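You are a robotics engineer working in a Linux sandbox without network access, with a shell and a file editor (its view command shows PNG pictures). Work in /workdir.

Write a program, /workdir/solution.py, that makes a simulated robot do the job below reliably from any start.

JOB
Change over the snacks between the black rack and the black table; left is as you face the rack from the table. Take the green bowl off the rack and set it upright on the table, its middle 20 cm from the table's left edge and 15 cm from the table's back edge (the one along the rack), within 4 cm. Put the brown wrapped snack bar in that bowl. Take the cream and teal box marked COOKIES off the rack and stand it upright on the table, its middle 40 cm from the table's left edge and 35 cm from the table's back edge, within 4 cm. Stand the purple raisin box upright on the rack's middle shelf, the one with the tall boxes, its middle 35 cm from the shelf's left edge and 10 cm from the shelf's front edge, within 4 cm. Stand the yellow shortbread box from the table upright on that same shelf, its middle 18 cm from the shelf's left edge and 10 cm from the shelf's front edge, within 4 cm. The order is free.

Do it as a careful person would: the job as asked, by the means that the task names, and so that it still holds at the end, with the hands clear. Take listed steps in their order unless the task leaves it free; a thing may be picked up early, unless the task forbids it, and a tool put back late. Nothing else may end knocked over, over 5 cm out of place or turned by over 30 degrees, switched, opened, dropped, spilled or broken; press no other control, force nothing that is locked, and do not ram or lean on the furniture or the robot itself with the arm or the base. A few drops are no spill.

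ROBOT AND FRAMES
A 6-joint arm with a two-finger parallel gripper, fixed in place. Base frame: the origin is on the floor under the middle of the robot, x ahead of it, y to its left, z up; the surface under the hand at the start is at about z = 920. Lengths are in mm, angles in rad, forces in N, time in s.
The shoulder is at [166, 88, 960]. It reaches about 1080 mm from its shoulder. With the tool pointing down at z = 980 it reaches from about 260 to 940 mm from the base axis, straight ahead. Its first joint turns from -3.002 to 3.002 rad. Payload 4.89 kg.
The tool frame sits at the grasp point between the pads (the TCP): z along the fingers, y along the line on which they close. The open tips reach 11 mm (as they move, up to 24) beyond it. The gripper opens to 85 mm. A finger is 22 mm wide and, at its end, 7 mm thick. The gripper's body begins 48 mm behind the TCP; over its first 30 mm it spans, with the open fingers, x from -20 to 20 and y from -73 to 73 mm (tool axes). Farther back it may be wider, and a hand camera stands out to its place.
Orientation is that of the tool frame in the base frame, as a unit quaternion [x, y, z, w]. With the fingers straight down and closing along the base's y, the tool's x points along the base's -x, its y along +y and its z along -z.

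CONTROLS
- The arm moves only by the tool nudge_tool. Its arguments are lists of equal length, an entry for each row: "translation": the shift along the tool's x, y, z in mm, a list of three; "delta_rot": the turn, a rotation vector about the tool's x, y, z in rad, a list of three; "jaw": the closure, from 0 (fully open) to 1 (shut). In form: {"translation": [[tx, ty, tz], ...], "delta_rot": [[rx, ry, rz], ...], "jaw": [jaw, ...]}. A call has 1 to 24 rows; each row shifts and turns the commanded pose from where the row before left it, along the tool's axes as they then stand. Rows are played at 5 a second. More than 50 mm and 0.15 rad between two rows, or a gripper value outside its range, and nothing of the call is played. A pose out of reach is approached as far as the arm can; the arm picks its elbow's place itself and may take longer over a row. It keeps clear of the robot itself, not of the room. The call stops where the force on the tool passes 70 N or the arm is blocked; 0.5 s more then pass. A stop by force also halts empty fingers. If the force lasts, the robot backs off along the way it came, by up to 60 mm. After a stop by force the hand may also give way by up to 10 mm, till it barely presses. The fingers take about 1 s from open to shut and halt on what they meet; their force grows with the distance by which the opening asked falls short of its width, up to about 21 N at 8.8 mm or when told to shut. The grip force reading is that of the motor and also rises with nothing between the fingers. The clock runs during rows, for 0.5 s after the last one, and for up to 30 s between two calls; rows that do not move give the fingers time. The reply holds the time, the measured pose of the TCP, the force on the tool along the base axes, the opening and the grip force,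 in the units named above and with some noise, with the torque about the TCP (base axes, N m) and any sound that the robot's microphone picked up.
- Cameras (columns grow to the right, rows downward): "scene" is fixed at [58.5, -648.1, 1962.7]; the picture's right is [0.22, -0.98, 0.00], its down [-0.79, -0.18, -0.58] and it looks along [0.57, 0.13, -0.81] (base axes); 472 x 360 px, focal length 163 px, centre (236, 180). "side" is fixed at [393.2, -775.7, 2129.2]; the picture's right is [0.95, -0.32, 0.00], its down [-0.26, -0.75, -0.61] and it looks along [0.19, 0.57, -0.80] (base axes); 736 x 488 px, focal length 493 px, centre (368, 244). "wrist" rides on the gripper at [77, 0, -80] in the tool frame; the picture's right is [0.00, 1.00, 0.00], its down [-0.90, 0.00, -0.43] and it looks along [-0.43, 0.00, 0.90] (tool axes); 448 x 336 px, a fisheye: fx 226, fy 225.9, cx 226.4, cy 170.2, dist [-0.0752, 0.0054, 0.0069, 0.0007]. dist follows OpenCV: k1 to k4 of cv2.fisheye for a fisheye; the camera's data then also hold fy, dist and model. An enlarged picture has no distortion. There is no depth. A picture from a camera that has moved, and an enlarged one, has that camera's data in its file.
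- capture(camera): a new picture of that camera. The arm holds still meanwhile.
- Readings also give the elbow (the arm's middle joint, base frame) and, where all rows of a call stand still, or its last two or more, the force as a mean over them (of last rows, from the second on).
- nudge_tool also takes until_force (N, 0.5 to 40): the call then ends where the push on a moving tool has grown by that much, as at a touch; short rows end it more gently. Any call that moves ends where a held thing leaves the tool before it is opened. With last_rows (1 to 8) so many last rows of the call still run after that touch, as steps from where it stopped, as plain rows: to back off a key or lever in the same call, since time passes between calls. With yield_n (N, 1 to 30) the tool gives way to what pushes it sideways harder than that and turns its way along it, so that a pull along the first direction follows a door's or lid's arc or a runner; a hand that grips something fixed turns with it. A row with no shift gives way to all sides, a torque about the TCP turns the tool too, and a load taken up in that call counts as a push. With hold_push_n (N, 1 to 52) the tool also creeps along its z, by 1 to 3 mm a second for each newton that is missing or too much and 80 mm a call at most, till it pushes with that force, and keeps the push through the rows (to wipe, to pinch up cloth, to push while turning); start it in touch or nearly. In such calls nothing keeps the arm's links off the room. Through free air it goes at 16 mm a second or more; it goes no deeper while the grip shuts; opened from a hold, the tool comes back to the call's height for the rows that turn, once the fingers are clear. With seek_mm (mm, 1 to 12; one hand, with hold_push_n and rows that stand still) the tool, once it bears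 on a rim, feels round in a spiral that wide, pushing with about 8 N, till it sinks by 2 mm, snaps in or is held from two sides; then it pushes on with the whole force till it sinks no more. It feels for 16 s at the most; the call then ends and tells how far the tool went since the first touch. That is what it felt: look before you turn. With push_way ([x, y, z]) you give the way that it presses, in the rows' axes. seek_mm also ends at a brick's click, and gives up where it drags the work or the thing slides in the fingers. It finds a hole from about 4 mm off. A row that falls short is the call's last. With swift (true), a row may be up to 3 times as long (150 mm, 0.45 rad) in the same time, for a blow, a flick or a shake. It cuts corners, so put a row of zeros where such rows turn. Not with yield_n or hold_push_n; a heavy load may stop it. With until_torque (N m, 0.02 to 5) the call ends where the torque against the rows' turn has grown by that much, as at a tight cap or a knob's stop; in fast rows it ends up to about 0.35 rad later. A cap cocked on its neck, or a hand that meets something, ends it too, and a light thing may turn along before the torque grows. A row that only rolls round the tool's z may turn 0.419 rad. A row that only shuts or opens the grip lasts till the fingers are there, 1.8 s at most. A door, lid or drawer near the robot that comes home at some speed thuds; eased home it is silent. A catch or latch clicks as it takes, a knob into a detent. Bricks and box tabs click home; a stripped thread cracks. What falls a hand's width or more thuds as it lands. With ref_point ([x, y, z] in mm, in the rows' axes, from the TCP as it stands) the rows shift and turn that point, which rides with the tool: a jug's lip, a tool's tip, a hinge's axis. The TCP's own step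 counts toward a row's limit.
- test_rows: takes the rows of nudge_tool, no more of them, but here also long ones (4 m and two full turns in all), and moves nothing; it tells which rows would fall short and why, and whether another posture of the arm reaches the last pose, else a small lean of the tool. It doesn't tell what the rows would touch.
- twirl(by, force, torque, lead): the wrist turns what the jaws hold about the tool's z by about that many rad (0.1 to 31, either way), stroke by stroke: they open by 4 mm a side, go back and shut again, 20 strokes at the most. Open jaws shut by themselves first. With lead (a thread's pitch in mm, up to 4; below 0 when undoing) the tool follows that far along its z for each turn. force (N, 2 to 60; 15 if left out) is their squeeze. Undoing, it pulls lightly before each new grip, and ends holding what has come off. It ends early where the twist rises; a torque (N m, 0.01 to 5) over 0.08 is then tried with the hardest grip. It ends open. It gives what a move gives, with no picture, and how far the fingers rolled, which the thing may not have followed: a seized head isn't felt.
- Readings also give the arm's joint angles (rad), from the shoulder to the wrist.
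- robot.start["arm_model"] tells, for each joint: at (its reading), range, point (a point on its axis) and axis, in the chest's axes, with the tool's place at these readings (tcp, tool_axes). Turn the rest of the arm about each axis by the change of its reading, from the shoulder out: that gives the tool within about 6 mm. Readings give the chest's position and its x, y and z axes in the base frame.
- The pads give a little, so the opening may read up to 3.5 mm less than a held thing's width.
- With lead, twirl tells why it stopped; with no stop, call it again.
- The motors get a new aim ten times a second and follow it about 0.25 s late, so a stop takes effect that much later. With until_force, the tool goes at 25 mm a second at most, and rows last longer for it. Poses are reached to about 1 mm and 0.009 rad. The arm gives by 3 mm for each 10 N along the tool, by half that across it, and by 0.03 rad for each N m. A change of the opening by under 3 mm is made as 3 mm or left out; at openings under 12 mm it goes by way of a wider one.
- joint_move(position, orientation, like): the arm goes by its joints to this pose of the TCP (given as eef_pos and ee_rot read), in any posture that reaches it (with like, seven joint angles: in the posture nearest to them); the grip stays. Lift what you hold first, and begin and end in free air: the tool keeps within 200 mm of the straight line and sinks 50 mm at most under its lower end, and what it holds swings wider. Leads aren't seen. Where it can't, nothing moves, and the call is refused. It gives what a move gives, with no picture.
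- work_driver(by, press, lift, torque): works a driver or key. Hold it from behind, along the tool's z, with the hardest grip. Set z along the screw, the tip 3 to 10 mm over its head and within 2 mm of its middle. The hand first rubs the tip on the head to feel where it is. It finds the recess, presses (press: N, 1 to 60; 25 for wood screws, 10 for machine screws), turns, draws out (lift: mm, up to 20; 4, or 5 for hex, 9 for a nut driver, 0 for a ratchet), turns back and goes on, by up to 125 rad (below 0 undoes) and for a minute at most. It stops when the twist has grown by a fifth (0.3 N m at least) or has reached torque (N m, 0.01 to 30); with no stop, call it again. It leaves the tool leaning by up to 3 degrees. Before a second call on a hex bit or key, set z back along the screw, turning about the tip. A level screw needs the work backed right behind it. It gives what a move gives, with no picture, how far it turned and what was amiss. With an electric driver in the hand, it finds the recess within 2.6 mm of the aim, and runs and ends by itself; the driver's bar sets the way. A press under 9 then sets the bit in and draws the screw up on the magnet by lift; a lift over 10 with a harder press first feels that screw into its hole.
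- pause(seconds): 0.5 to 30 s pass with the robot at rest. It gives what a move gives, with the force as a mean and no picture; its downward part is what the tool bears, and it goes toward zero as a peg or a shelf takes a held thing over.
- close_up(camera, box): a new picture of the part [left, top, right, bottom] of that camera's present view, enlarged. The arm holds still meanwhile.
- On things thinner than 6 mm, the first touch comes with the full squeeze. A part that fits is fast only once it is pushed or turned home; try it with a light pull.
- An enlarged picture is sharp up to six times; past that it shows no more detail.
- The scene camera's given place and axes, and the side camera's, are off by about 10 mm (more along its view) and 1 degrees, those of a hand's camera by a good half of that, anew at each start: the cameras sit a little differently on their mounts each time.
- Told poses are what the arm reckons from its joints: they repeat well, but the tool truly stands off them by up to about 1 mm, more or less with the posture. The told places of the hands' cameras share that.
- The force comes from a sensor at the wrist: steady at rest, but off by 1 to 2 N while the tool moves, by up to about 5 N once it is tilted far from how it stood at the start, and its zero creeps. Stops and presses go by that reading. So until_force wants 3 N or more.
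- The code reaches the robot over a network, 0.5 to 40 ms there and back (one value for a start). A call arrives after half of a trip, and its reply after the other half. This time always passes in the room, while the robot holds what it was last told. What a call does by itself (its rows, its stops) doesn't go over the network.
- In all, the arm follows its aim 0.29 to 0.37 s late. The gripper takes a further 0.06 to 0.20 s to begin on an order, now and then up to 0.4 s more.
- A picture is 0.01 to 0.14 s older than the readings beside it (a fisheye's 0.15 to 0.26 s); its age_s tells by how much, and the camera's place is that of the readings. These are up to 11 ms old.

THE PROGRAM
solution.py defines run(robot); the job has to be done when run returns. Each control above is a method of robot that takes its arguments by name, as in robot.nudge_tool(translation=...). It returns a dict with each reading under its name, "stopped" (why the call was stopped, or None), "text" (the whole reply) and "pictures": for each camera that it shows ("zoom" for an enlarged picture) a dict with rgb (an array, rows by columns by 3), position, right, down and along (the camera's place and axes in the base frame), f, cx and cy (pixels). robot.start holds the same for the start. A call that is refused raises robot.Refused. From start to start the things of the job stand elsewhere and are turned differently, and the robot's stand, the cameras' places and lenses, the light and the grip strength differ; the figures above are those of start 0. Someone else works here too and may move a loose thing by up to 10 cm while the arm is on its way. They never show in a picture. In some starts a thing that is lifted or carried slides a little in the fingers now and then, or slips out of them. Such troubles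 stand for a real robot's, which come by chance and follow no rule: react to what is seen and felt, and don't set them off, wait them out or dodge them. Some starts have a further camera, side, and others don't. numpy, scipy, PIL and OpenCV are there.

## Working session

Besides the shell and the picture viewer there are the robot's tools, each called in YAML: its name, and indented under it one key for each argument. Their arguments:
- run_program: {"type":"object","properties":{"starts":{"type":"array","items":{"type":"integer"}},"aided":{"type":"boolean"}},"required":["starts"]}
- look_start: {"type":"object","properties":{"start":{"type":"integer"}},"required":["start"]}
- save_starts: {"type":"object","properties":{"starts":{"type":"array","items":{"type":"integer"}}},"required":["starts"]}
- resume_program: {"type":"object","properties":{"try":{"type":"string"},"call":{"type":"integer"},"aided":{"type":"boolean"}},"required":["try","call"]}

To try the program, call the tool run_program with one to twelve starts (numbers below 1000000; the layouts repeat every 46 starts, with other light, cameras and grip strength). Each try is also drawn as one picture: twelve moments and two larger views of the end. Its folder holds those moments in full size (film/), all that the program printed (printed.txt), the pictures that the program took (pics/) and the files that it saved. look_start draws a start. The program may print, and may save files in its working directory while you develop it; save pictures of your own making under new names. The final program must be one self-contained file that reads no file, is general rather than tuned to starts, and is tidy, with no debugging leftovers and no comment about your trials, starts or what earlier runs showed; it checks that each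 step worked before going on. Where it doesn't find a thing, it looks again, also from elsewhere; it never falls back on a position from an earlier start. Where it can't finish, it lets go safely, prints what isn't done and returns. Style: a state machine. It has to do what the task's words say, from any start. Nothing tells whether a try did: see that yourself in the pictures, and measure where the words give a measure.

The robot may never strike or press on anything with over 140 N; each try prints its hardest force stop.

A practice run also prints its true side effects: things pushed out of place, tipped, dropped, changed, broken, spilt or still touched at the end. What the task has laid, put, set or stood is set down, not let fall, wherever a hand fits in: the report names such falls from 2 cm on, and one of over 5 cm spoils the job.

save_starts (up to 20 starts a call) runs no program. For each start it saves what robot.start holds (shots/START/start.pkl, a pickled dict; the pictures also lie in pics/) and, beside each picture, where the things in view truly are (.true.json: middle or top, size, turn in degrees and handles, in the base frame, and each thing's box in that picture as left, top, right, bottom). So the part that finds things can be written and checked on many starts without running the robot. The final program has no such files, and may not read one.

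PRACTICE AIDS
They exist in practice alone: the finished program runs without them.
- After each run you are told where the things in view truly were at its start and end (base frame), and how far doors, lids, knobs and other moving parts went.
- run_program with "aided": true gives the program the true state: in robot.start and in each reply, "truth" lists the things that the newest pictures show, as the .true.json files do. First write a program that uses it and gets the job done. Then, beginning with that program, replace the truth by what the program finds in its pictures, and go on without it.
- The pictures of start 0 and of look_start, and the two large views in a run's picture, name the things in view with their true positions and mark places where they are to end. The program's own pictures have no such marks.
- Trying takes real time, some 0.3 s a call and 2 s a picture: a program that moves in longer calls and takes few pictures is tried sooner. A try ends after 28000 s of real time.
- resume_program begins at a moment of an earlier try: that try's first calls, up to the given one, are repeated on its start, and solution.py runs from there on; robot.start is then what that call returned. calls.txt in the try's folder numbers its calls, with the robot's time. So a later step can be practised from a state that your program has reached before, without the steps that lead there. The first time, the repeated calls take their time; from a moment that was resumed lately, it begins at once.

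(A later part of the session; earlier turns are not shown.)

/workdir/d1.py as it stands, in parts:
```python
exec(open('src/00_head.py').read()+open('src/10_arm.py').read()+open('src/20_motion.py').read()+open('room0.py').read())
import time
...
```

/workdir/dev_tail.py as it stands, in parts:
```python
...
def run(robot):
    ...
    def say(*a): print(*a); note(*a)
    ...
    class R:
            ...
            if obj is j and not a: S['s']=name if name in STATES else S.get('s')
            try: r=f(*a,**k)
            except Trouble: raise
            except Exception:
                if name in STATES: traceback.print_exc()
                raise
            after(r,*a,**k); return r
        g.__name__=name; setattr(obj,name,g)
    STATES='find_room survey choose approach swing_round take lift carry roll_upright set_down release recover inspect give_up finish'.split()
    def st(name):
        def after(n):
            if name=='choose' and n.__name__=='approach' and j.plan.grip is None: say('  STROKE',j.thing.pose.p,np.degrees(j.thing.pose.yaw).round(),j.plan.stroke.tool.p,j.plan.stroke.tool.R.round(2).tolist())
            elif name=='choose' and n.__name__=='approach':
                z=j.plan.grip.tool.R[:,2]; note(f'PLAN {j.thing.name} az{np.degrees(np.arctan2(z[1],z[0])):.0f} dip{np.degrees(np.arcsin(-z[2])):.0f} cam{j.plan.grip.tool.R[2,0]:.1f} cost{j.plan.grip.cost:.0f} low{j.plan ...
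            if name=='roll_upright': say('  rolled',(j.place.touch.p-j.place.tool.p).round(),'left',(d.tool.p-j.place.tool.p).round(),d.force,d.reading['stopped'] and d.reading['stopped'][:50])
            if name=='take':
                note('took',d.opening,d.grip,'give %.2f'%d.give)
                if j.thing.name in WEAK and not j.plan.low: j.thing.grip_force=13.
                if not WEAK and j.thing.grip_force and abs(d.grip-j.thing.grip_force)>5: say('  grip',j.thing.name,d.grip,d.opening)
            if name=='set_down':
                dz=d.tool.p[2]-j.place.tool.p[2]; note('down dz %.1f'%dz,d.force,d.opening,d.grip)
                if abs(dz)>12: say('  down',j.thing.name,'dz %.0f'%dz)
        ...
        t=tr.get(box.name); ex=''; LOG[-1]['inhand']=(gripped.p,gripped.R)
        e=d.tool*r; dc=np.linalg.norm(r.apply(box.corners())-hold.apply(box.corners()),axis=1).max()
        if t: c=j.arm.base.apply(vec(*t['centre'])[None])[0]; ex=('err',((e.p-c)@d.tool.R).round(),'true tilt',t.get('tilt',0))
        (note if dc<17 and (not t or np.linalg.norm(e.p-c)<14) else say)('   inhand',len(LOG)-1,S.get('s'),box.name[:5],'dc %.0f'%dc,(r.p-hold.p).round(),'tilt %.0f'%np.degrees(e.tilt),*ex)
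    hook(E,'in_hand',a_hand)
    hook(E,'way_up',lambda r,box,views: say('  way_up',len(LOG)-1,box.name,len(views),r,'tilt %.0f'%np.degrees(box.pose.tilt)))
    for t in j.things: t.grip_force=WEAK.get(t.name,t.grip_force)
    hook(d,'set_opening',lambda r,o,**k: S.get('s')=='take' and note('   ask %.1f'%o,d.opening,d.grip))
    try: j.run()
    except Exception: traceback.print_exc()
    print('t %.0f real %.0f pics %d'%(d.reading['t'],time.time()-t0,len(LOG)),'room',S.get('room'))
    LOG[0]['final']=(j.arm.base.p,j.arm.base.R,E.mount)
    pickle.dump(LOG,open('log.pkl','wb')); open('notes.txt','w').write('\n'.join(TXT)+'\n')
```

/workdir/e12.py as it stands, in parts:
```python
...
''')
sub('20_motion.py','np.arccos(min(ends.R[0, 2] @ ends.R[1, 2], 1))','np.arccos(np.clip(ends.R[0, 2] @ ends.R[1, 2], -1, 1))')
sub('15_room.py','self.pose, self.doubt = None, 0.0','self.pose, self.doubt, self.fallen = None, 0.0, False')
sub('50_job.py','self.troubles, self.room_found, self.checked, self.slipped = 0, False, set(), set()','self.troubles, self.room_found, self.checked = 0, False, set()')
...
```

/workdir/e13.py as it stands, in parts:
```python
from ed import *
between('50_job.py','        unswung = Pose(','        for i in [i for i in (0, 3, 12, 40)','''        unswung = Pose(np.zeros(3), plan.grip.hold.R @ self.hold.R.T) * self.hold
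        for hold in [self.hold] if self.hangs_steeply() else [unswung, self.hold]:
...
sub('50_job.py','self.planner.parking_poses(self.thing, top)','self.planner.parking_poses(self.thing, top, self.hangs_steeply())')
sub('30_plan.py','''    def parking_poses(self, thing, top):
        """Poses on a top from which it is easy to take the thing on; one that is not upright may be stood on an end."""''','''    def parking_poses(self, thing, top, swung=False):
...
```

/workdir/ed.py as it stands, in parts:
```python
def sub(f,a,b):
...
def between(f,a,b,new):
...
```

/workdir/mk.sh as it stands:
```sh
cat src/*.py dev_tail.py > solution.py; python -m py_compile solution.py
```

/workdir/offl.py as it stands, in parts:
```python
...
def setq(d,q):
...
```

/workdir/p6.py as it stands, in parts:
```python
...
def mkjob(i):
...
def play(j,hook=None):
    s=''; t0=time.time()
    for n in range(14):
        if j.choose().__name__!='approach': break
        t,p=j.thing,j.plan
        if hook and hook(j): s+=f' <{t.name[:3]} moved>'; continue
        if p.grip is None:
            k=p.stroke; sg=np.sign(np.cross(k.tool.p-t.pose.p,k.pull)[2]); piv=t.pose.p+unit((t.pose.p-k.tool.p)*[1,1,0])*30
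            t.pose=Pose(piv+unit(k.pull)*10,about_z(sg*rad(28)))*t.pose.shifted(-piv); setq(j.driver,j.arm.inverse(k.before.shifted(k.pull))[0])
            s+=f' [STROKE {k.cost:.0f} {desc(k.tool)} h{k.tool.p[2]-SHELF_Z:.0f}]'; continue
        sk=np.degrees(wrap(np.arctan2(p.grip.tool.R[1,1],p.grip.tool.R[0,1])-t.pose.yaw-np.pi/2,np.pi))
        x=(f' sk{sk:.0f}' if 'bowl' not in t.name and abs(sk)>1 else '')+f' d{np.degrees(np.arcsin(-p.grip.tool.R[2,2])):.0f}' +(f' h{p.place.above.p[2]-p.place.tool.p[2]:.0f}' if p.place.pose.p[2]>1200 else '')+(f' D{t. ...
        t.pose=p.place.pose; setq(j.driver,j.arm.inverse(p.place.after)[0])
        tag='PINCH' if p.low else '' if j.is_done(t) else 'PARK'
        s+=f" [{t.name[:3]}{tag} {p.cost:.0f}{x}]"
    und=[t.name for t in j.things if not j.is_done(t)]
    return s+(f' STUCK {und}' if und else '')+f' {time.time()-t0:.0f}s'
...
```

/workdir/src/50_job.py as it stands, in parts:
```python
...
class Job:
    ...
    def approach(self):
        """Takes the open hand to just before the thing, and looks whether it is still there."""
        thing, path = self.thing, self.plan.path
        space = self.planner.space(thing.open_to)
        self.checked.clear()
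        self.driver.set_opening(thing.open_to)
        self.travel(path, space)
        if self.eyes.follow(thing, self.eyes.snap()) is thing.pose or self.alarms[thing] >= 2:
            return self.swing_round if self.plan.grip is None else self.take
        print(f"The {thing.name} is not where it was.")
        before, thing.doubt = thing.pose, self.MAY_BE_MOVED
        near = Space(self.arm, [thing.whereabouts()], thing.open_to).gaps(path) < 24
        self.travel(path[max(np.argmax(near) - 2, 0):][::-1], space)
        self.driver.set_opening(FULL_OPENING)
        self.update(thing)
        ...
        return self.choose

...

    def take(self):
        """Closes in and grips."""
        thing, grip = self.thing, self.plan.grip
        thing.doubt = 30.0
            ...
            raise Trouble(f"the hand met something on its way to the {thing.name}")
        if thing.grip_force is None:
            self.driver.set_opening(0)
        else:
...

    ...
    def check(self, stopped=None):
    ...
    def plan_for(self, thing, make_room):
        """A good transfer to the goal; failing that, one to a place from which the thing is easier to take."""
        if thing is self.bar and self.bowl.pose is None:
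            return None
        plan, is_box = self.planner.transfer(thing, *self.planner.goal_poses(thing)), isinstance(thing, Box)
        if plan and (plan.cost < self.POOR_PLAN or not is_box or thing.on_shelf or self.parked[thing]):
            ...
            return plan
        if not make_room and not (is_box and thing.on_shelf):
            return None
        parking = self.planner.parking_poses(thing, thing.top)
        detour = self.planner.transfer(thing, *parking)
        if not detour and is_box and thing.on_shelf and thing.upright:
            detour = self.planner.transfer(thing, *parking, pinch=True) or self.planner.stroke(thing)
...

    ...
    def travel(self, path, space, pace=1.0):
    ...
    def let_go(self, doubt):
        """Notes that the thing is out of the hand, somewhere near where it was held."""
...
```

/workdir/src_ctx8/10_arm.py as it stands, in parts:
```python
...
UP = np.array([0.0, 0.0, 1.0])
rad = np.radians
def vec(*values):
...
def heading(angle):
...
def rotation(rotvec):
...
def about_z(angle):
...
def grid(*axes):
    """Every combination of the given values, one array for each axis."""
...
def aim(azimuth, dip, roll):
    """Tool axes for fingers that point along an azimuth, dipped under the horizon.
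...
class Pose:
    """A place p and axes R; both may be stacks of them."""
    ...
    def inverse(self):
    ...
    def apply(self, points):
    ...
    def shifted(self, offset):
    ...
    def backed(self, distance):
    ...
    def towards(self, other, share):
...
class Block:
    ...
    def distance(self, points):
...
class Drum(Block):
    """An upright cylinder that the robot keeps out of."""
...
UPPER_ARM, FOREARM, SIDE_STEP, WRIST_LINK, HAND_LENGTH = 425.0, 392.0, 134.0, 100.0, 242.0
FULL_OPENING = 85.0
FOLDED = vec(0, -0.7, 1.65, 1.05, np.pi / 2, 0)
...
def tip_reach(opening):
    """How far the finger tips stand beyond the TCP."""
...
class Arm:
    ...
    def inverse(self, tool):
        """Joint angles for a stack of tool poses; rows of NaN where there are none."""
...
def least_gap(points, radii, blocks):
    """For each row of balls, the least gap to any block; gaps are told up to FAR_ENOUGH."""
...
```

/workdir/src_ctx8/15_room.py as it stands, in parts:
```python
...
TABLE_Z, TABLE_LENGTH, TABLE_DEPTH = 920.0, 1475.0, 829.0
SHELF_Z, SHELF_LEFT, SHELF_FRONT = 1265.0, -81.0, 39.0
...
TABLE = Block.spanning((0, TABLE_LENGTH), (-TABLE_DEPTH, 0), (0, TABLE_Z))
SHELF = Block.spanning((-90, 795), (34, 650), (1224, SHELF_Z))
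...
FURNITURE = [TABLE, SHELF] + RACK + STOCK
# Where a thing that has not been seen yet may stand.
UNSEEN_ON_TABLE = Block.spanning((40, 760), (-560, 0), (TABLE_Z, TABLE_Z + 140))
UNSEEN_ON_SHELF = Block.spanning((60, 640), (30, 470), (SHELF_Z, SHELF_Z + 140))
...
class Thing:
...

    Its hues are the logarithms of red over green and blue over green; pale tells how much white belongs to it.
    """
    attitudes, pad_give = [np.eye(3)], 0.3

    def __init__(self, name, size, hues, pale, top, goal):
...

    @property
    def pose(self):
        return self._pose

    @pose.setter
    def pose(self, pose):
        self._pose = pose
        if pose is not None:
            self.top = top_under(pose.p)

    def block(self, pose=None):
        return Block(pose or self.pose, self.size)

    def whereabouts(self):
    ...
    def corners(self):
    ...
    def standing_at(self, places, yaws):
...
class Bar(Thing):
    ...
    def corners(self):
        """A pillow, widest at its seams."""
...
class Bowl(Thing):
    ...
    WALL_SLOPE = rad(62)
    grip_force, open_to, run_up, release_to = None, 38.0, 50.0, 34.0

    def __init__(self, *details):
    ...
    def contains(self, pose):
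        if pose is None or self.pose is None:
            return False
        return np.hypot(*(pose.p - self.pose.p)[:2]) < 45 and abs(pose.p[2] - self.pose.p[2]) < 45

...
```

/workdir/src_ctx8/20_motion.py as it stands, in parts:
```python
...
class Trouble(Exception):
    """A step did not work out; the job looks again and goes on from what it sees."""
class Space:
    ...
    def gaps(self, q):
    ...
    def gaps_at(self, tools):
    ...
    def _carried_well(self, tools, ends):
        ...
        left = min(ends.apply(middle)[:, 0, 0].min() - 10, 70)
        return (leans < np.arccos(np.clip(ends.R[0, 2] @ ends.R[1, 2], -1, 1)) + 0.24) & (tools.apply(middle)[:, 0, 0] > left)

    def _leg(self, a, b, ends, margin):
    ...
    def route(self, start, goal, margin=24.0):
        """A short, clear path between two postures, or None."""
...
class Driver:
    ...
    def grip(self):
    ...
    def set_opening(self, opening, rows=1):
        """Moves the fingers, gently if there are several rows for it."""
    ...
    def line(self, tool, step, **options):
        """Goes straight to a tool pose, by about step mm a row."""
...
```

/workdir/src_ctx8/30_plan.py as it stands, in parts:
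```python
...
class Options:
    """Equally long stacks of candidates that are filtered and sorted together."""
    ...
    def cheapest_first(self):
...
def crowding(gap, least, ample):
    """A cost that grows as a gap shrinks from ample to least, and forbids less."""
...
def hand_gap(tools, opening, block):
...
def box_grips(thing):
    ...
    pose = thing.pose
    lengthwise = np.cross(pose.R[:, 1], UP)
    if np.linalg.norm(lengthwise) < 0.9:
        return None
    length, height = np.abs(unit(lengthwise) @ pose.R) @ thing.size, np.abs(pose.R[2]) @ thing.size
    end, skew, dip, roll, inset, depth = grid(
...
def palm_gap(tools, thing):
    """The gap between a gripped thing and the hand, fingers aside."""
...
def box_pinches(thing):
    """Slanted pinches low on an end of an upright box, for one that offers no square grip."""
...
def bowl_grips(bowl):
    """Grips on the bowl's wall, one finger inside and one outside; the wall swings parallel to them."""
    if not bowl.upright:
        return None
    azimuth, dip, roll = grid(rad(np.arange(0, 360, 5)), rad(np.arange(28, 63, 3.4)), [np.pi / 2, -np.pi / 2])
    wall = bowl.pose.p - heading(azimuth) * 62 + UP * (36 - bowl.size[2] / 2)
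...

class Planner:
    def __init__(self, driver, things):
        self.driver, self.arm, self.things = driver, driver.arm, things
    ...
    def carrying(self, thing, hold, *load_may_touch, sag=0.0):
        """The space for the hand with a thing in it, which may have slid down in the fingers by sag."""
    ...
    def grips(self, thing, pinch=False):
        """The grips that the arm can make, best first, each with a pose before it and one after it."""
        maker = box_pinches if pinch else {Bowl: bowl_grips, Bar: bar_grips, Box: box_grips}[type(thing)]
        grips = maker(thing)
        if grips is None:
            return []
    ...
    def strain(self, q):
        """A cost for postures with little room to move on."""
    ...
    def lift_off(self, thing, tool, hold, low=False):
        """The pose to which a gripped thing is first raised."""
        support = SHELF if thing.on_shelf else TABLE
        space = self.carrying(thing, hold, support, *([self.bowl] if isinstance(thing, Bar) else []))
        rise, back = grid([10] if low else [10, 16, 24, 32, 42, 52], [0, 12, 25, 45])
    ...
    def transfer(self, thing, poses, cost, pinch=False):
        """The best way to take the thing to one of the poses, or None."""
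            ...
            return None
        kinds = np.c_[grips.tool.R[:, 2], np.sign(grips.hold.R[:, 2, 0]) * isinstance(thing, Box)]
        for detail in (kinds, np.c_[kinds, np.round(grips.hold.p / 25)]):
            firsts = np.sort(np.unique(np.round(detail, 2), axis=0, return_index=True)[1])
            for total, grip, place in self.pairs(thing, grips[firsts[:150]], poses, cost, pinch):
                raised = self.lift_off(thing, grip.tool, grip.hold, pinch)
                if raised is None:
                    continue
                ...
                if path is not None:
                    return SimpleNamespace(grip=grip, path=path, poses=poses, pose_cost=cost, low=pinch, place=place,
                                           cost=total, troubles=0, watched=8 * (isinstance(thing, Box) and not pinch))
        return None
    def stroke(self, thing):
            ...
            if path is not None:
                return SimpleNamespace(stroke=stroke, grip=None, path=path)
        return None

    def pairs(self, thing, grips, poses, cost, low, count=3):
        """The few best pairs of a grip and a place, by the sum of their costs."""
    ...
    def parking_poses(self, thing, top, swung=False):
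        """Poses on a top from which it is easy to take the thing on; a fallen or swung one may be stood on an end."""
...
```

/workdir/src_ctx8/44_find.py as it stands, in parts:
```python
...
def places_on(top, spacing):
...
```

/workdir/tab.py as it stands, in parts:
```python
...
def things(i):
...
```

```bash
cd /workdir && python - <<'E'
from ed import *
sub('15_room.py','''# Where a thing that has not been seen yet may stand.
''','''# Where the middle of a thing may lie for it to jut out safely over a free edge of its top.
LEDGES = {TABLE_Z: [(x, 22 - TABLE_DEPTH) for x in range(70, 420, 30)] + [(22, y) for y in range(-340, -100, 25)],
          SHELF_Z: [(x, SHELF_FRONT + 20) for x in range(100, 560, 40)]}
# Where a thing that has not been seen yet may stand.
''')
sub('15_room.py','''    attitudes, pad_give = [np.eye(3)], 0.3
''','''    attitudes, pad_give, lying = [np.eye(3)], 0.3, False
''')
sub('15_room.py','''    Its hues are the logarithms of red over green and blue over green; pale tells how much white belongs to it.
''','''    Its hues are the logarithms of red over green and blue over green; pale tells how much white belongs to it.
    It is called lying if it rests so that the fingers cannot take it on a bare top.
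''')
sub('15_room.py','''    @property
    def release_to(self):
        return self.width + 32
''','''    @property
    def release_to(self):
        return self.width + 32

    @property
    def lying(self):
        return abs(self.pose.R[2, 1]) > 0.5
''')
sub('15_room.py','''    grip_force, open_to, run_up, release_to = None, 38.0, 50.0, 34.0
''','''    attitudes = [np.eye(3), rotation([np.pi, 0, 0])]
    grip_force, run_up, release_to = None, 50.0, 34.0
''')
sub('15_room.py','''    def block(self, pose=None):
        return Drum(pose or self.pose, self.size)
''','''    @property
    def lying(self):
        return self.pose is not None and self.pose.R[2, 2] < 0

    @property
    def open_to(self):
        return 66.0 if self.lying else 38.0

    def block(self, pose=None):
        return Drum(pose or self.pose, self.size)
''')
sub('15_room.py','''        if pose is None or self.pose is None:
            return False
''','''        if pose is None or self.pose is None or self.lying:
            return False
''')
sub('15_room.py','''    @property
    def upright(self):
''','''    @property
    def support(self):
        return SHELF if self.on_shelf else TABLE

    @property
    def upright(self):
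''')
sub('30_plan.py','''    lengthwise = np.cross(pose.R[:, 1], UP)
    if np.linalg.norm(lengthwise) < 0.9:
        return None
''','''    lengthwise = np.cross(pose.R[:, 1], UP)
''')
sub('30_plan.py','''    if not bowl.upright:
        return None
''','')
sub('30_plan.py','''class Planner:
''','''def flat_box_grips(box):
    """Level grips, one finger above and one below, on a box that lies flat and juts out over an edge."""
    azimuth, roll, short, aside = grid(rad(np.arange(0, 360, 6)), [np.pi / 2, -np.pi / 2], np.arange(30, 80, 7),
                                       np.arange(-36, 37, 12))
    tips = box.pose.p - heading(azimuth) * short[:, None] + heading(azimuth + np.pi / 2) * aside[:, None]
    tool = Pose(tips, aim(azimuth, 0, roll)).backed(tip_reach(box.width) + 0 * short)
    pads = tool.apply(np.stack(grid([-8, 0, 8], [0], np.arange(-9, 22, 6)), 1))
    covered = (box.block().distance(pads) < 0).mean(1)
    cost = 0.005 * (short ** 2 + aside ** 2) + np.interp(covered, [0.4, 0.9], [40, 0])
    cost[(covered < 0.4) | (palm_gap(tool, box) < 5) | (hand_gap(tool, box.width, box.support) < 4)] = np.inf
    return Options(tool=tool, way_in=tool.R[..., 2], hold=tool.inverse() * box.pose, cost=cost)


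def upturned_bowl_grips(bowl):
    """Level grips that begin with one finger under the rim of an upturned bowl that juts out over an edge.

    The hand then rises as it closes, which tips the bowl up on its far rim until the near wall lies between the pads.
    """
    azimuth, roll = grid(rad(np.arange(0, 360, 3)), [np.pi / 2, -np.pi / 2])
    tips = bowl.pose.p - heading(azimuth) * (bowl.size[0] / 2 - 17) + UP * (bowl.open_to / 2 - bowl.size[2] / 2 - 7)
    tool = Pose(tips, aim(azimuth, 0, roll)).backed(tip_reach(bowl.open_to) + 0 * roll)
    square = Pose(vec(-62, 0, 36 - bowl.size[2] / 2), aim(0, Bowl.WALL_SLOPE, -roll)).backed(9 + 0 * roll)
    return Options(tool=tool, way_in=tool.R[..., 2], hold=square.inverse(), cost=0 * roll,
                   rise=heading(azimuth) * 76 + UP * 102)


class Planner:
''')
sub('30_plan.py','''        maker = box_pinches if pinch else {Bowl: bowl_grips, Bar: bar_grips, Box: box_grips}[type(thing)]
        grips = maker(thing)
''','''        makers = {Bowl: (bowl_grips, upturned_bowl_grips), Box: (box_grips, flat_box_grips), Bar: (bar_grips,)}
        grips = box_pinches(thing) if pinch else makers[type(thing)][bool(thing.lying)](thing)
''')
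sub('30_plan.py','''        support = SHELF if thing.on_shelf else TABLE
        space = self.carrying(thing, hold, support, *''','''        space = self.carrying(thing, hold, thing.support, *''')
sub('30_plan.py','''        kinds = np.c_[grips.tool.R[:, 2], np.sign(grips.hold.R[:, 2, 0]) * isinstance(thing, Box)]
''','''        ways = grips.hold.R[:, :, 2] if thing.lying else grips.tool.R[:, 2]
        kinds = np.c_[ways, np.sign(grips.hold.R[:, 2, 0]) * isinstance(thing, Box)]
''')
sub('30_plan.py','''                raised = self.lift_off(thing, grip.tool, grip.hold, pinch)
''','''                raised = self.lift_off(thing, grip.tool.shifted(getattr(grip, "rise", 0)), grip.hold, pinch)
''')
sub('30_plan.py','''    def pairs(self, thing''','''    def ledge_cost(self, thing, pose):
        """What it would cost to grip a lying thing in another pose; less where there is a choice of grips."""
        model = copy(thing)
        model.pose = pose
        grips = Planner(self.driver, [model if other is thing else other for other in self.things]).grips(model)
        return grips.cost[0] + 60 / np.sqrt(len(grips)) if len(grips) else np.inf

    def drag(self, thing):
        """The best way to drag a lying thing under the finger tips to a ledge, by way of one turn at most; or None."""
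        start, level = thing.pose.p, thing.pose.p[2]
        outline, blocks = thing.outline() @ thing.pose.R.T, self.blocks(thing, thing.support)
        margin = min(least_gap((start + outline)[None], 0, blocks)[0] - 1, 10)
        ledges = np.array([(*spot, level) for spot in LEDGES[thing.top]])
        costs = np.array([self.ledge_cost(thing, Pose(ledge, thing.pose.R)) for ledge in ledges])
        turns = np.concatenate([[start], places_on(thing.top, 70) * [1, 1, 0] + UP * level])
        i, j = (a.astype(int) for a in grid(range(len(ledges)), range(len(turns))))
        ways = Options(turn=turns[j], end=ledges[i], cost=costs[i] + 10 * (j > 0) + 0.05 * (
            np.linalg.norm(turns[j] - start, axis=1) + np.linalg.norm(ledges[i] - turns[j], axis=1))).cheapest_first()
        azimuth, dip, roll = grid(rad(np.arange(0, 360, 15)), rad([90, 70, 50, 34, 25]), [0, np.pi])
        presses = Pose(np.outer(10 * np.cos(dip) + level - thing.top, UP), aim(azimuth, dip, roll)).backed(23 + 0 * dip)
        space = self.space(PRESS_OPENING, thing)
        for way in (ways[i] for i in range(len(ways))):
            track = np.concatenate([np.linspace(start, way.turn, 14), np.linspace(way.turn, way.end, 14)])
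            if least_gap(track[:, None] + outline, 0, blocks).min() < margin:
                continue
            q = np.array([self.arm.inverse(presses.shifted(point)) for point in [start + UP * 35, *track, way.end + UP * 35]])
            cost = np.max([crowding(space.gaps(row), 7, 24) + self.strain(row) for row in q], 0) + 10 * np.cos(dip)
            cost[np.abs(np.diff(q, axis=0)).max((0, 2)) > 0.8] = np.inf
            best = np.argmin(np.nan_to_num(cost, nan=np.inf))
            if np.isfinite(cost[best]):
                path = self.space(thing.open_to).route(self.driver.joints, q[0, best])
                if path is not None:
                    return SimpleNamespace(track=(way.turn - start, way.end - way.turn), grip=None, path=path)
        return None

    def pairs(self, thing''')
E
grep -n "pitch, index" src/30_plan.py
```

```text
370:        pitch, index = grid([0] if thing.upright and not swung else [0, np.pi / 2, -np.pi / 2], np.argsort(cost)[:250])
```

```bash
cd /workdir && python - <<'E'
from ed import *
sub('15_room.py','''LEDGES = {TABLE_Z: [(x, 22 - TABLE_DEPTH) for x in range(70, 420, 30)] + [(22, y) for y in range(-340, -100, 25)],
          SHELF_Z: [(x, SHELF_FRONT + 20) for x in range(100, 560, 40)]}''','''LEDGES = {TABLE_Z: [(x, 18 - TABLE_DEPTH) for x in range(70, 420, 30)] + [(18, y) for y in range(-340, -100, 25)],
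          SHELF_Z: [(x, SHELF_FRONT + 18) for x in range(100, 560, 40)]}''')
sub('15_room.py','''    attitudes = [np.eye(3), rotation([np.pi, 0, 0])]
''','')
sub('15_room.py','''    @property
    def lying(self):
        return self.pose is not None and''','''    @property
    def attitudes(self):
        return [np.eye(3)] + [rotation([np.pi, 0, 0])] * self.fallen

    @property
    def lying(self):
        return self.pose is not None and''')
sub('30_plan.py','rise=heading(azimuth) * 76 + UP * 102','rise=heading(azimuth) * 82 + UP * 98')
between('30_plan.py','    def drag(self, thing):','    def pairs(self','''    def tracks(self, thing):
        """Clear tracks, best first, along which a lying thing can slide to a ledge with one bend at most."""
        start, outline = thing.pose.p, thing.outline() @ thing.pose.R.T
        blocks = self.blocks(thing, thing.support)
        margin = min(least_gap((start + outline)[None], 0, blocks)[0] - 1, 10)
        bends = [start] + [vec(x, y, start[2]) for x, y, _ in places_on(TABLE_Z, 70) if not thing.on_shelf]
        tracks = []
        for spot in LEDGES[thing.top]:
            end = vec(*spot, start[2])
            cost = self.ledge_cost(thing, Pose(end, thing.pose.R))
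            for bend in sorted(bends, key=lambda bend: np.linalg.norm(bend - start) + np.linalg.norm(end - bend)):
                track = np.concatenate([np.linspace(start, bend, 16), np.linspace(bend, end, 16)])
                if np.isfinite(cost) and least_gap(track[:, None] + outline, 0, blocks).min() > margin:
                    tracks.append((cost + 0.05 * np.linalg.norm(np.diff(track, axis=0), axis=1).sum(), track))
                    break
        return [track for _, track in sorted(tracks, key=lambda item: item[0])]

    def drag(self, thing):
        """The best way to drag a lying thing to a ledge under the finger tips, or None."""
        azimuth, dip, roll = grid(rad(np.arange(0, 360, 15)), rad([90, 70, 50, 34, 25]), [0, np.pi])
        tips = Pose(np.outer(thing.pose.p[2] - thing.top + 11 * np.cos(dip), UP), aim(azimuth, dip, roll))
        presses, space = tips.backed(tip_reach(PRESS_OPENING) + 0 * dip), self.space(PRESS_OPENING, thing)
        for track in self.tracks(thing)[:6]:
            tools = [presses.shifted(point) for point in track]
            q = np.array([self.arm.inverse(tool) for tool in
                          [tools[0].backed(45 + 0 * dip).shifted(UP * 20), *tools, tools[-1].shifted(UP * 30)]])
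            cost = np.max([crowding(space.gaps(row), 7, 24) + self.strain(row) for row in q], 0) + 10 * np.cos(dip)
            best = np.argmin(np.where(np.abs(np.diff(q, axis=0)).max((0, 2)) < 0.8, cost, np.inf))
            path = self.space(thing.open_to).route(self.driver.joints, q[0, best]) if cost[best] < np.inf else None
            if path is not None:
                return SimpleNamespace(state="drag", path=path, press=tools[0][best], legs=np.diff(track[[0, 16, -1]], axis=0))
        return None

''')
sub('30_plan.py','''                    return SimpleNamespace(grip=grip, path=path, poses=poses, pose_cost=cost, low=pinch, place=place,
                                           cost=total, troubles=0, watched=8 * (isinstance(thing, Box) and not pinch))''','''                    return SimpleNamespace(state="take", path=path, grip=grip, place=place, poses=poses, pose_cost=cost,
                                           low=pinch, cost=total, troubles=0,
                                           watched=8 * (isinstance(thing, Box) and not pinch))''')
sub('30_plan.py','SimpleNamespace(stroke=stroke, grip=None, path=path)','SimpleNamespace(state="swing_round", path=path, stroke=stroke)')
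sub('30_plan.py','''        pitch, index = grid([0] if thing.upright and not swung else [0, np.pi / 2, -np.pi / 2], np.argsort(cost)[:250])
''','''        any_way_up = isinstance(thing, Box) and (swung or not thing.upright)
        pitch, index = grid(rad([0, 90, -90, 180]) if any_way_up else [0], np.argsort(cost)[:250])
''')
sub('10_arm.py','FULL_OPENING = 85.0','FULL_OPENING, PRESS_OPENING = 85.0, 30.0')
sub('50_job.py','return self.swing_round if self.plan.grip is None else self.take','return getattr(self, self.plan.state)')
sub('50_job.py','''    def take(self):
''','''    def drag(self):
        """Presses on a lying thing and drags it until it juts out over an edge."""
        thing, driver, press = self.thing, self.driver, self.plan.press
        thing.doubt = 25.0
        driver.set_opening(PRESS_OPENING)
        if driver.line(press.shifted(UP * 12), 5, until_force=6) or not driver.line(press.shifted(-UP * 10), 2, until_force=4):
            raise Trouble(f"the top of the {thing.name} is not where it should be")
        for leg in self.plan.legs:
            self.check(driver.line(driver.tool.shifted(leg), 8, hold_push_n=8, push_way=(-press.R[2]).tolist()))
            thing.pose = thing.pose.shifted(leg)
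        driver.line(driver.tool.shifted(UP * 30), 5)
        driver.set_opening(FULL_OPENING)
        return self.choose

    def take(self):
''')
sub('50_job.py','''        if thing.grip_force is None:
''','''        if thing is self.bowl and thing.lying:
            shares = np.linspace(0, 1, 25)[1:]
            self.driver.play(grip.tool.towards(grip.tool.shifted(grip.rise), shares),
                             1 - np.interp(shares, [0, 1], [thing.open_to, 12]) / FULL_OPENING, until_force=12)
        if thing.grip_force is None:
''')
sub('50_job.py','''        if thing is self.bar and self.bowl.pose is None:
            return None
''','''        if thing is self.bar and (self.bowl.pose is None or self.bowl.lying):
            return None
''')
sub('50_job.py','''        if not make_room and not (is_box and thing.on_shelf):
            return None
        parking = self.planner.parking_poses(thing, thing.top)
        detour = self.planner.transfer(thing, *parking)
''','''        if not (make_room or thing.lying or (is_box and thing.on_shelf)):
            return plan if thing.lying else None
        parking = self.planner.parking_poses(thing, thing.top)
        detour = self.planner.transfer(thing, *parking)
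        if not detour and not plan and thing.lying:
            detour = self.planner.drag(thing)
''')
sub('50_job.py','return plan if thing.lying else None','return None')
s=open('p6.py').read()
s=s.replace("        if p.grip is None:\n","""        if p.state=='drag':
            e=p.legs.sum(0); t.pose=t.pose.shifted(e+np.random.normal(0,2,3)*[1,1,0]); setq(j.driver,j.arm.inverse(p.press.shifted(e+UP*30))[0])
            s+=f' [DRAG {t.pose.p[:2].round()} {"bend" if np.abs(p.legs[0]).max()>1 else ""} d{np.degrees(np.arcsin(-p.press.R[2,2])):.0f}]'; continue
        if p.state=='swing_round':
""").replace("t.pose=p.place.pose;","t.pose=p.place.pose; t.fallen=not t.upright;").replace("'PARK'","'PARK' if t.upright else 'END'")
open('p6.py','w').write(s)
s=open('dev_tail.py').read()
s=s.replace("j.plan.grip is None: say('  STROKE'","j.plan.state=='drag': say('  DRAG',j.thing.name,j.thing.pose.p,j.plan.legs.round().tolist(),j.plan.press.R[:,2].round(2))\n            elif name=='choose' and n.__name__=='approach' and j.plan.state=='swing_round': say('  STROKE'").replace("swing_round take","swing_round drag take")
open('dev_tail.py','w').write(s)
E
cat > p9.py <<'E'
from p6 import *
rng=np.random.default_rng(int(sys.argv[2])); np.random.seed(1)
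for i in eval(sys.argv[1]):
  for k in eval(sys.argv[3]):
    j=mkjob(i); t=j.things[k]; shelf=len(sys.argv)>4
    for o in j.things[:k]:
        o.pose=o.standing_at(o.goal,rng.uniform(0,3) if k else 0)
    att=rotation([np.pi,0,0]) if k==0 else rotation([np.pi/2,0,0])
    for _ in range(500):
        h=np.abs(att[2])@t.size/2
        p=Pose([rng.uniform(200,550),rng.uniform(80,220),SHELF_Z+h] if shelf else [rng.uniform(180,550),rng.uniform(-450,-100),TABLE_Z+h],about_z(rng.uniform(0,7))@att)
        if least_gap(p.apply(t.outline())[None],0,j.planner.blocks(t,TABLE,SHELF))[0]>8: break
    t.pose=p; t.fallen=True
    for o in j.things[k+1:]: j.tries[o]=0
    print(f'{i}:',t.name[:3],j.arm.pivot[:2].round(),p.p[:2].round(),play(j),flush=True)
E
nproc; timeout 550 python p9.py '[2,6,15]' 1 '[0,1,3]'
```

```text
2
2: gre [-287. -358.] [ 531. -341.]  [DRAG [ 223. -812.]  d70] [gre 21 d-0] [coo 36 d27 D50] [rai 10 d15 h52 D50] [sna 6 d90] [sna 43 d90] [sna 43 d90] [sna 43 d90] [sna 43 d90] [sna 43 d90] [sna 43 d90] [sna 43 d90] [shoPARK 41 d65 D20] [sho 40 d50 h52 D20] 17s
2: coo [-287. -358.] [ 472. -344.]  [DRAG [ 308. -809.]  d90] [cooEND 93 sk46 d-0 D62] [coo 18 d65 D1] [rai 12 sk-8 d15 h52 D50] [sna 6 d90] [sna 43 d90] [sna 43 d90] [sna 43 d90] [sna 43 d90] [sna 43 d90] [sna 43 d90] [sna 43 d90] [shoPARK 41 d65 D20] [sho 40 d50 h52 D20] 18s
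2: rai [-287. -358.] [ 417. -152.]  [DRAG [ 223. -813.] bend d70] [rai 48 sk-16 d-0 h52 D68] [sna 6 d90] [sna 43 d90] [sna 43 d90] [sna 43 d90] [sna 43 d90] [sna 43 d90] [sna 43 d90] [sna 43 d90] 6s
6: gre [-287. -458.] [ 251. -169.]  [DRAG [ 310. -808.] bend d90] [gre 20 d-0] [coo 30 d15 D50] [sho 41 sk-16 d27 h52 D40] [rai 14 d27 h52 D40] [sna 6 d90] [sna 43 d90] [sna 43 d90] [sna 43 d90] [sna 43 d90] [sna 43 d90] [sna 43 d90] [sna 43 d90] 5s
6: coo [-287. -458.] [ 355. -354.]  [DRAG [ 279. -812.]  d90] [coo 10 sk57 d-0 D62] [sho 41 sk-16 d27 h52 D40] [rai 31 d30 h40 D40] [sna 6 d90] [sna 43 d90] [sna 43 d90] [sna 43 d90] [sna 43 d90] [sna 43 d90] [sna 43 d90] [sna 43 d90] 6s
6: rai [-287. -458.] [ 284. -375.]  [DRAG [  68. -811.] bend d70] [raiEND 105 sk14 d-0 D68] [rai 20 d70 h52 D38] [sna 6 d90] [sna 43 d90] [sna 43 d90] [sna 43 d90] [sna 43 d90] [sna 43 d90] [sna 43 d90] [sna 43 d90] 30s
15: gre [-187. -458.] [ 398. -441.]  [cooPARK 203 sk-8 d15 h52 D50] [coo 83 sk8 d55 D20] [rai 23 d27 h52 D50] [DRAG [  18. -239.] bend d90] [gre 31 d-0] [sna 8 d90] [sna 43 d90] [sna 43 d90] [sna 43 d90] [sna 43 d90] [sna 43 d90] [sna 43 d90] [sna 43 d90] [shoPARK 38 d70 D20] STUCK ['shortbread box'] 78s
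15: coo [-187. -458.] [ 488. -428.]  [sho 40 d50 h52 D20] [rai 11 d24 h52 D50] [DRAG [  20. -263.] bend d70] [coo 77 sk-1 d-0 D62] [sna 8 d90] [sna 43 d90] [sna 43 d90] [sna 43 d90] [sna 43 d90] [sna 43 d90] [sna 43 d90] [sna 43 d90] 11s
15: rai [-187. -458.] [ 501. -229.]  [sna 8 d90] [sna 43 d90] [sna 43 d90] [sna 43 d90] [sna 43 d90] [sna 43 d90] [sna 43 d90] [sna 43 d90] STUCK ['raisin box'] 43s
```

```bash
cd /workdir && sed -i 's/t.fallen=not t.upright;/t.fallen=not t.upright and isinstance(t,Box);/' p6.py && python - <<'E'
from ed import *
sub('20_motion.py','''        return (leans < np.arccos(np.clip(ends.R[0, 2] @ ends.R[1, 2], -1, 1)) + 0.24) & (tools.apply(middle)[:, 0, 0] > left)
''','''        turn_over = np.arccos(np.clip(ends.R[0, 2] @ ends.R[1, 2], -1, 1))
        return ((leans < turn_over + 0.24) | (turn_over > 1.7)) & (tools.apply(middle)[:, 0, 0] > left)
''')
s=open('dev_tail.py').read()
s=s.replace("WEAK={}\n","WEAK={}\nUPSET={}\n").replace("    try: j.run()\n","""    up=UPSET.get(round(robot.start['eef_pos'][1]),UPSET.get('all'))
    if callable(up): up=up(robot.start)
    if up:
        # practice only: lay a thing flat / upside down on purpose, then let the job go on
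        carry=j.carry; todo=list(up)
        def carry2():
            t=j.thing; k=j.things.index(t); u=[x for x in todo if x[0]==k]
            if not u: return carry()
            todo.remove(u[0]); _,x,y,top=u[0]; sp=j.planner.carrying(t,j.hold,TABLE,SHELF); rng=np.random.default_rng(0); n=1500
            if k==0: R=about_z(rng.uniform(0,7,n))@rotation(heading(rng.uniform(0,7,n))*rad(rng.uniform(112,125,(n,1))))
            else: R=about_z(rng.uniform(0,7,n))@rotation(np.outer(rng.choice([-1,1],n)*rad(rng.uniform(40,60,n)),[1,0,0]))
            low=(t.corners()@np.swapaxes(R,1,2))[...,2].min(1)
            tools=Pose(np.c_[x+rng.normal(0,25,n),y+rng.normal(0,25,n),top+rng.uniform(5,40,n)-low],R)*j.hold.inverse()
            q=j.arm.inverse(tools); ok=(sp.gaps(q)>12)&(j.planner.space(85.,t).gaps(q)>8)&(j.planner.space(85.,t).gaps_at(tools.backed(80+0*low))>8)
            for i in sorted(np.flatnonzero(ok),key=lambda i:np.abs(q[i]-d.joints).sum())[:10]:
                path=j.planner.carrying(t,j.hold).route(d.joints,q[i],15)
                if path is not None: break
            else: say('  NO UPSET'); return carry()
            j.travel(path,sp,.7); d.set_opening(85.); d.line(d.tool.backed(80),10); say('  UPSET',t.name)
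            j.let_go(100.); t.fallen=True; return j.choose
        carry2.__name__='carry'; j.carry=carry2
    try: j.run()
""")
open('dev_tail.py','w').write(s)
E
(timeout 280 python p9.py 'range(0,46,4)' 1 '[0,3]' > p9a.txt &) ; timeout 280 python p9.py 'range(1,46,4)' 1 '[1,2]' > p9b.txt; cat p9a.txt p9b.txt | cut -c1-230
```

```text
0: gre [-237. -358.] [ 302. -174.]  [DRAG [ 223. -812.] bend d70] [DRAG [ 218. -809.]  d70] [DRAG [ 223. -813.]  d70] [DRAG [ 220. -808.]  d70] [coo 36 sk8 d27 D50] [sho 33 sk8 d30 h52 D40] [rai 12 d21 h52 D50] STUCK ['green bowl'
0: rai [-237. -358.] [ 284. -280.]  [DRAG [ 219. -812.] bend d70] [rai 19 sk21 d-0 h52 D68] [sna 6 d90] 6s
4: gre [-280. -340.] [ 371. -409.]  [cooPINCH 237 sk-48 d12 h10 D62] [cooPARK 182 d12 h52 D50] [cooPARK 182 d12 h52 D50] [cooPARK 182 d12 h52 D50] [sho 49 d55 h40 D20] [raiPARK 182 d65 D30] [raiPARK 178 d24 D50] [raiPARK 170 d24 D
4: rai [-280. -340.] [ 251. -421.]  [sna 27 sk10 d65] STUCK ['raisin box'] 11s
8: gre [-287. -458.] [ 281. -448.]  [DRAG [ 278. -811.]  d90] [DRAG [ 280. -810.]  d90] [DRAG [ 282. -809.]  d90] [DRAG [ 282. -812.]  d90] [coo 34 d30 D40] [rai 14 d24 h52 D40] [shoPARK 41 d65 D20] [sho 42 d50 h52 D20] STUCK ['gr
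8: rai [-287. -458.] [ 537. -397.]  [DRAG [ 338. -812.] bend d90] [raiEND 100 sk35 d-0 D68] [rai 21 d70 h52 D38] [sna 8 d90] 10s
12: gre [-287. -357.] [ 189. -214.]  [DRAG [ 339. -812.] bend d90] [gre 21 d-0] [cooPINCH 59 sk-28 d18 h10 D79] [coo 31 d15 D50] [rai 11 d24 h52 D50] [sna 15 d75] [shoPARK 42 d70 D20] [sho 42 d50 h52 D20] 16s
12: rai [-287. -357.] [ 448. -221.]  [DRAG [ 308. -812.] bend d70] [raiEND 118 sk49 d-0 D68] [rai 21 d70 h52 D38] [sna 15 d75] 9s
16: gre [-288. -458.] [ 438. -405.]  [DRAG [ 278. -811.]  d90] [DRAG [ 281. -811.]  d90] [DRAG [ 279. -808.]  d90] [DRAG [ 279. -811.]  d90] [cooPINCH 61 sk-22 d15 h10 D79] [coo 30 d15 D50] [rai 14 sk8 d24 h52 D50] [shoPARK 45 d65
16: rai [-288. -458.] [ 221. -379.]  [DRAG [ 220. -810.]  d90] [raiEND 106 sk-42 d-0 D68] [rai 46 d60 h40 D30] [sna 6 d90] 15s
20: gre [-238. -308.] [ 461. -241.]  [DRAG [ 159. -813.]  d50] [gre 22 d-0] [coo 30 d15 D50] [sho 31 d30 h52 D40] [sna 8 d90] [raiPARK 31 d65 D30] [rai 15 d27 h52 D40] 13s
20: rai [-238. -308.] [ 537. -309.]  [DRAG [ 310. -810.] bend d70] [raiEND 142 sk-82 d-0 D68] [rai 20 d70 h52 D38] [sna 8 d90] 9s
24: gre [-338. -358.] [ 493. -406.]  [DRAG [ 132. -810.]  d50] [DRAG [ 128. -808.]  d70] [DRAG [ 129. -810.]  d70] [DRAG [ 132. -808.]  d70] [coo 34 d30 D50] [rai 10 d15 h52 D50] [sho 42 d40 h52 D20] STUCK ['green bowl', 'snack ba
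24: rai [-338. -358.] [ 294. -312.]  [DRAG [ 187. -814.] bend d70] [rai 19 sk19 d-0 h52 D68] [sna 14 d75] 5s
28: gre [-270. -499.] [ 254. -104.]  [DRAG [ 160. -809.] bend d90] [gre 21 d-0] [coo 30 d15 D50] [sho 30 d30 h52 D40] [rai 31 sk-16 d24 h52 D40] [sna 6 d90] 4s
1: coo [-230. -440.] [ 532. -400.]  [sho 46 sk8 d40 h52 D20] [rai 15 sk8 d24 h52 D50] [sna 6 d90] STUCK ['cookie box'] 16s
1: sho [-230. -440.] [ 536. -196.]  [rai 16 sk8 d27 h52 D40] [sna 6 d90] STUCK ['shortbread box'] 20s
5: coo [-337. -408.] [ 414. -317.]  [DRAG [ 253. -812.]  d90] [coo 11 sk-57 d-0 D62] [sho 42 sk-8 d45 h52 D20] [rai 15 d15 h52 D50] [sna 6 d90] 4s
5: sho [-337. -408.] [ 549. -365.]  [DRAG [ 188. -809.] bend d25] [shoEND 135 sk-43 d-0 D38] [sho 14 d65 h52 D-8] [rai 15 d15 h52 D50] [sna 6 d90] 12s
9: coo [-287. -258.] [ 346. -321.]  [DRAG [ 223. -813.] bend d70] [DRAG [ 220. -808.]  d70] [cooEND 86 sk-8 d-0 D62] [coo 28 sk-16 d27 D31] [sho 46 sk-8 d50 h52 D20] [sna 33 sk-20 d75] [raiPARK 32 d70 D30] [rai 12 d24 h52 D40] 41s
9: sho [-287. -258.] [ 367. -175.]  [sna 33 sk-20 d75] [raiPARK 32 d70 D30] [rai 12 d24 h52 D40] STUCK ['shortbread box'] 37s
13: coo [-287. -458.] [ 417. -317.]  [DRAG [ 219. -812.] bend d90] [cooEND 138 sk-81 d-0 D62] [coo 19 d65 D1] [rai 14 sk-8 d27 h52 D50] [sna 19 d75] [shoPARK 48 d70 D20] [sho 42 d50 h52 D20] 15s
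13: sho [-287. -458.] [ 363. -110.]  [DRAG [ 278. -811.] bend d70] [shoEND 134 sk-54 d-0 D38] [sho 17 d70 h52 D-8] [rai 14 sk-8 d27 h52 D50] [sna 19 d75] 17s
17: coo [-287. -458.] [ 461. -441.]  [DRAG [ 340. -810.]  d90] [cooEND 98 sk55 d-0 D62] [coo 19 d65 D1] [sho 30 d30 h52 D40] [rai 12 d24 h52 D50] [sna 6 d90] 9s
17: sho [-287. -458.] [ 499. -194.]  [DRAG [ 372. -809.] bend d70] [sho 19 sk-13 d-0 h52 D38] [rai 11 d24 h52 D50] [sna 6 d90] 13s
21: coo [-287. -359.] [ 369. -400.]  [DRAG [ 252. -812.]  d70] [coo 12 sk-60 d-0 D62] [rai 42 sk24 d30 h40 D40] [sna 6 d90] [shoPARK 43 d65 D20] [sho 42 d50 h52 D20] 12s
21: sho [-287. -359.] [ 533. -171.]  [DRAG [ 308. -812.] bend d70] [sho 16 sk-41 d-0 h52 D38] [rai 43 sk-16 d30 h40 D40] [sna 6 d90] 7s
25: coo [-287. -359.] [ 313. -417.]  [DRAG [ 249. -812.]  d70] [coo 10 sk-18 d-0 D62] [sho 31 d30 h52 D40] [rai 11 d15 h52 D50] [sna 30 sk10 d75] 7s
25: sho [-287. -359.] [ 421. -238.]  [rai 11 d15 h52 D50] [sna 30 sk10 d75] STUCK ['shortbread box'] 33s
29: coo [-287. -458.] [ 408. -439.]  [DRAG [ 278. -812.]  d90] [coo 12 sk-78 d-0 D62] [rai 11 d15 h52 D50] [sna 7 d90] [shoPARK 43 d65 D20] [sho 42 d50 h52 D20] 15s
```

```bash
cd /workdir && sed -i "s/^UPSET=.*/UPSET={'all':[(0,330,-300,TABLE_Z),(1,400,-400,TABLE_Z),(3,300,-480,TABLE_Z),(2,520,-520,TABLE_Z)]}/" dev_tail.py && sh mk.sh && grep -n "^UPSET" solution.py
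```

```text
2058:UPSET={'all':[(0,330,-300,TABLE_Z),(1,400,-400,TABLE_Z),(3,300,-480,TABLE_Z),(2,520,-520,TABLE_Z)]}
```

run_program:
  starts: [2,6]
  aided: true

```text
start 2: the program ran to its end; ended at 1195 s after 499 calls; force stops 0; side effects: none; picture: runs/060_start2/film.png
truly, at the start (base frame, mm): bowl middle [822.0, -92.0, 1290.0], turned -45.0 degrees; black table top [745.0, -764.0, 920.0], turned -45.0 degrees; cookie box middle [903.0, -246.0, 1327.0], turned -50.0 degrees; raisin box middle [496.0, -336.0, 987.0], turned -141.0 degrees; rack's box shelf top [1012.0, 47.0, 1265.0], turned -45.0 degrees; shortbread box middle [759.0, -481.0, 957.0], turned -38.0 degrees; snack bar middle [694.0, -229.0, 931.0], turned 36.0 degrees
truly, at the end (base frame, mm): bowl middle [554.0, -196.0, 945.0], turned -91.0 degrees; black table top [745.0, -764.0, 920.0], turned -45.0 degrees; cookie box middle [547.0, -480.0, 982.0], turned -5.0 degrees; raisin box middle [806.0, -42.0, 1332.0], turned -135.0 degrees; rack's box shelf top [1012.0, 47.0, 1265.0], turned -45.0 degrees; shortbread box middle [685.0, 81.0, 1302.0], turned 35.0 degrees; snack bar middle [546.0, -197.0, 959.0], turned 0.0 degrees; mug middle [825.0, -161.0, 1614.0], turned -98.0 degrees; bowl middle [947.0, -268.0, 1602.0], turned -45.0 degrees
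truly, parts that move: left table drawer slides from 0 (shut) to 330 (open) mm: 0 at the start, 0 to 0 on the way, 0 at the end
  follow 13 green bowl [38. 49.  0.] err [-43.4 -46.5   0. ]
The green bowl is not where it was.
  UPSET green bowl
  UPSET cookie box
  way_up 30 cookie box 2 1.0 tilt 90
  DRAG cookie box [ 409.  -432.   938.5] [[0.0, 0.0, 0.0], [-159.0, -379.0, 0.0]] [-0.1  0.3 -0.9]
  way_up 35 cookie box 2 1.0 tilt 90
   inhand 41 carry cooki dc 19 [13. -0. 11.] tilt 1 err [12.  0. 12.] true tilt 1
The cookie box has shifted in the fingers.
   inhand 42 carry cooki dc 0 [0. 0. 0.] tilt 1 err [12.  0. 12.] true tilt 0
  down cookie box dz -15
  UPSET raisin box
  way_up 56 raisin box 2 1.0 tilt 90
  way_up 65 raisin box 2 1.0 tilt 90
  DRAG raisin box [ 308.2 -519.   938. ] [[0.0, 0.0, 0.0], [-118.0, -292.0, 0.0]] [-0.3  0.  -0.9]
  way_up 68 raisin box 2 1.0 tilt 90
  follow 71 raisin box [36. 12.  0.] err [-1.6 -0.6 -0. ]
The raisin box is not where it was.
  way_up 75 raisin box 2 1.0 tilt 90
  UPSET shortbread box
  way_up 101 shortbread box 2 0.0 tilt 0
  way_up 102 shortbread box 3 1.0 tilt 0
All done.
t 1195 real 993 pics 115 room [ 0.8 -1.4 -0.1]

start 6: the program ran to its end; ended at 1213 s after 516 calls; force stops 0; side effects: none; picture: runs/060_start6/film.png
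truly, at the start (base frame, mm): bowl middle [963.0, 114.0, 1290.0], turned -79.0 degrees; black table top [815.0, -694.0, 920.0], turned -45.0 degrees; cookie box middle [1001.0, -144.0, 1327.0], turned 19.0 degrees; raisin box middle [501.0, -254.0, 987.0], turned -9.0 degrees; rack's box shelf top [1083.0, 118.0, 1265.0], turned -45.0 degrees; shortbread box middle [828.0, -415.0, 957.0], turned 58.0 degrees; snack bar middle [771.0, -174.0, 931.0], turned 55.0 degrees
truly, at the end (base frame, mm): bowl middle [620.0, -124.0, 945.0], turned -88.0 degrees; black table top [815.0, -694.0, 920.0], turned -45.0 degrees; cookie box middle [619.0, -407.0, 982.0], turned 55.0 degrees; raisin box middle [869.0, 29.0, 1332.0], turned 25.0 degrees; rack's box shelf top [1083.0, 118.0, 1265.0], turned -45.0 degrees; shortbread box middle [751.0, 152.0, 1302.0], turned 75.0 degrees; snack bar middle [611.0, -123.0, 959.0], turned 0.0 degrees; mug middle [896.0, -90.0, 1614.0], turned -98.0 degrees; bowl middle [1018.0, -197.0, 1602.0], turned -45.0 degrees
truly, parts that move: left table drawer slides from 0 (shut) to 330 (open) mm: 0 at the start, 0 to 0 on the way, 0 at the end
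  UPSET green bowl
  UPSET cookie box
  way_up 25 cookie box 2 1.0 tilt 90
  way_up 32 cookie box 2 1.0 tilt 90
  DRAG cookie box [ 418.  -393.   938.5] [[0.0, 0.0, 0.0], [-108.0, -418.0, 0.0]] [ 0.  0. -1.]
  PLAY drag stopped in row 4: the held thing left the tool; the commande [ 308.4 -812.   987.9] aim [ 308.8 -810.5 1007.6] 
  way_up 35 cookie box 2 1.0 tilt 90
carry: the cookie box has left the fingers
  way_up 41 cookie box 2 1.0 tilt 90
  DRAG cookie box [ 374.2 -549.   938.5] [[0.0, 0.0, 0.0], [-94.0, -262.0, 0.0]] [ 0.  0. -1.]
  way_up 44 cookie box 2 1.0 tilt 90
   inhand 54 lift short dc 24 [-9. -1. 11.] tilt 7 err [-1. -0.  1.] true tilt 7
The shortbread box has shifted in the fingers.
  UPSET shortbread box
  way_up 58 shortbread box 2 0.0 tilt 0
  way_up 59 shortbread box 3 1.0 tilt 0
  UPSET raisin box
  way_up 73 raisin box 2 -1.0 tilt 90
  DRAG raisin box [ 263.2 -471.   938. ] [[0.0, 0.0, 0.0], [-43.0, -340.0, 0.0]] [ 0.  0. -1.]
  way_up 76 raisin box 2 -1.0 tilt 90
   inhand 84 lift raisi dc 41 [40. -1.  6.] tilt 0 err [ 1. -0.  0.] true tilt 0
The raisin box has shifted in the fingers.
carry: there is no way to carry the raisin box
carry: there is no way to carry the raisin box
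set_down: the raisin box has left the fingers
  way_up 91 raisin box 2 0.0 tilt 0
  way_up 92 raisin box 3 1.0 tilt 0
All done.
t 1213 real 964 pics 114 room [ 4.4  1.6 -0.1]
```

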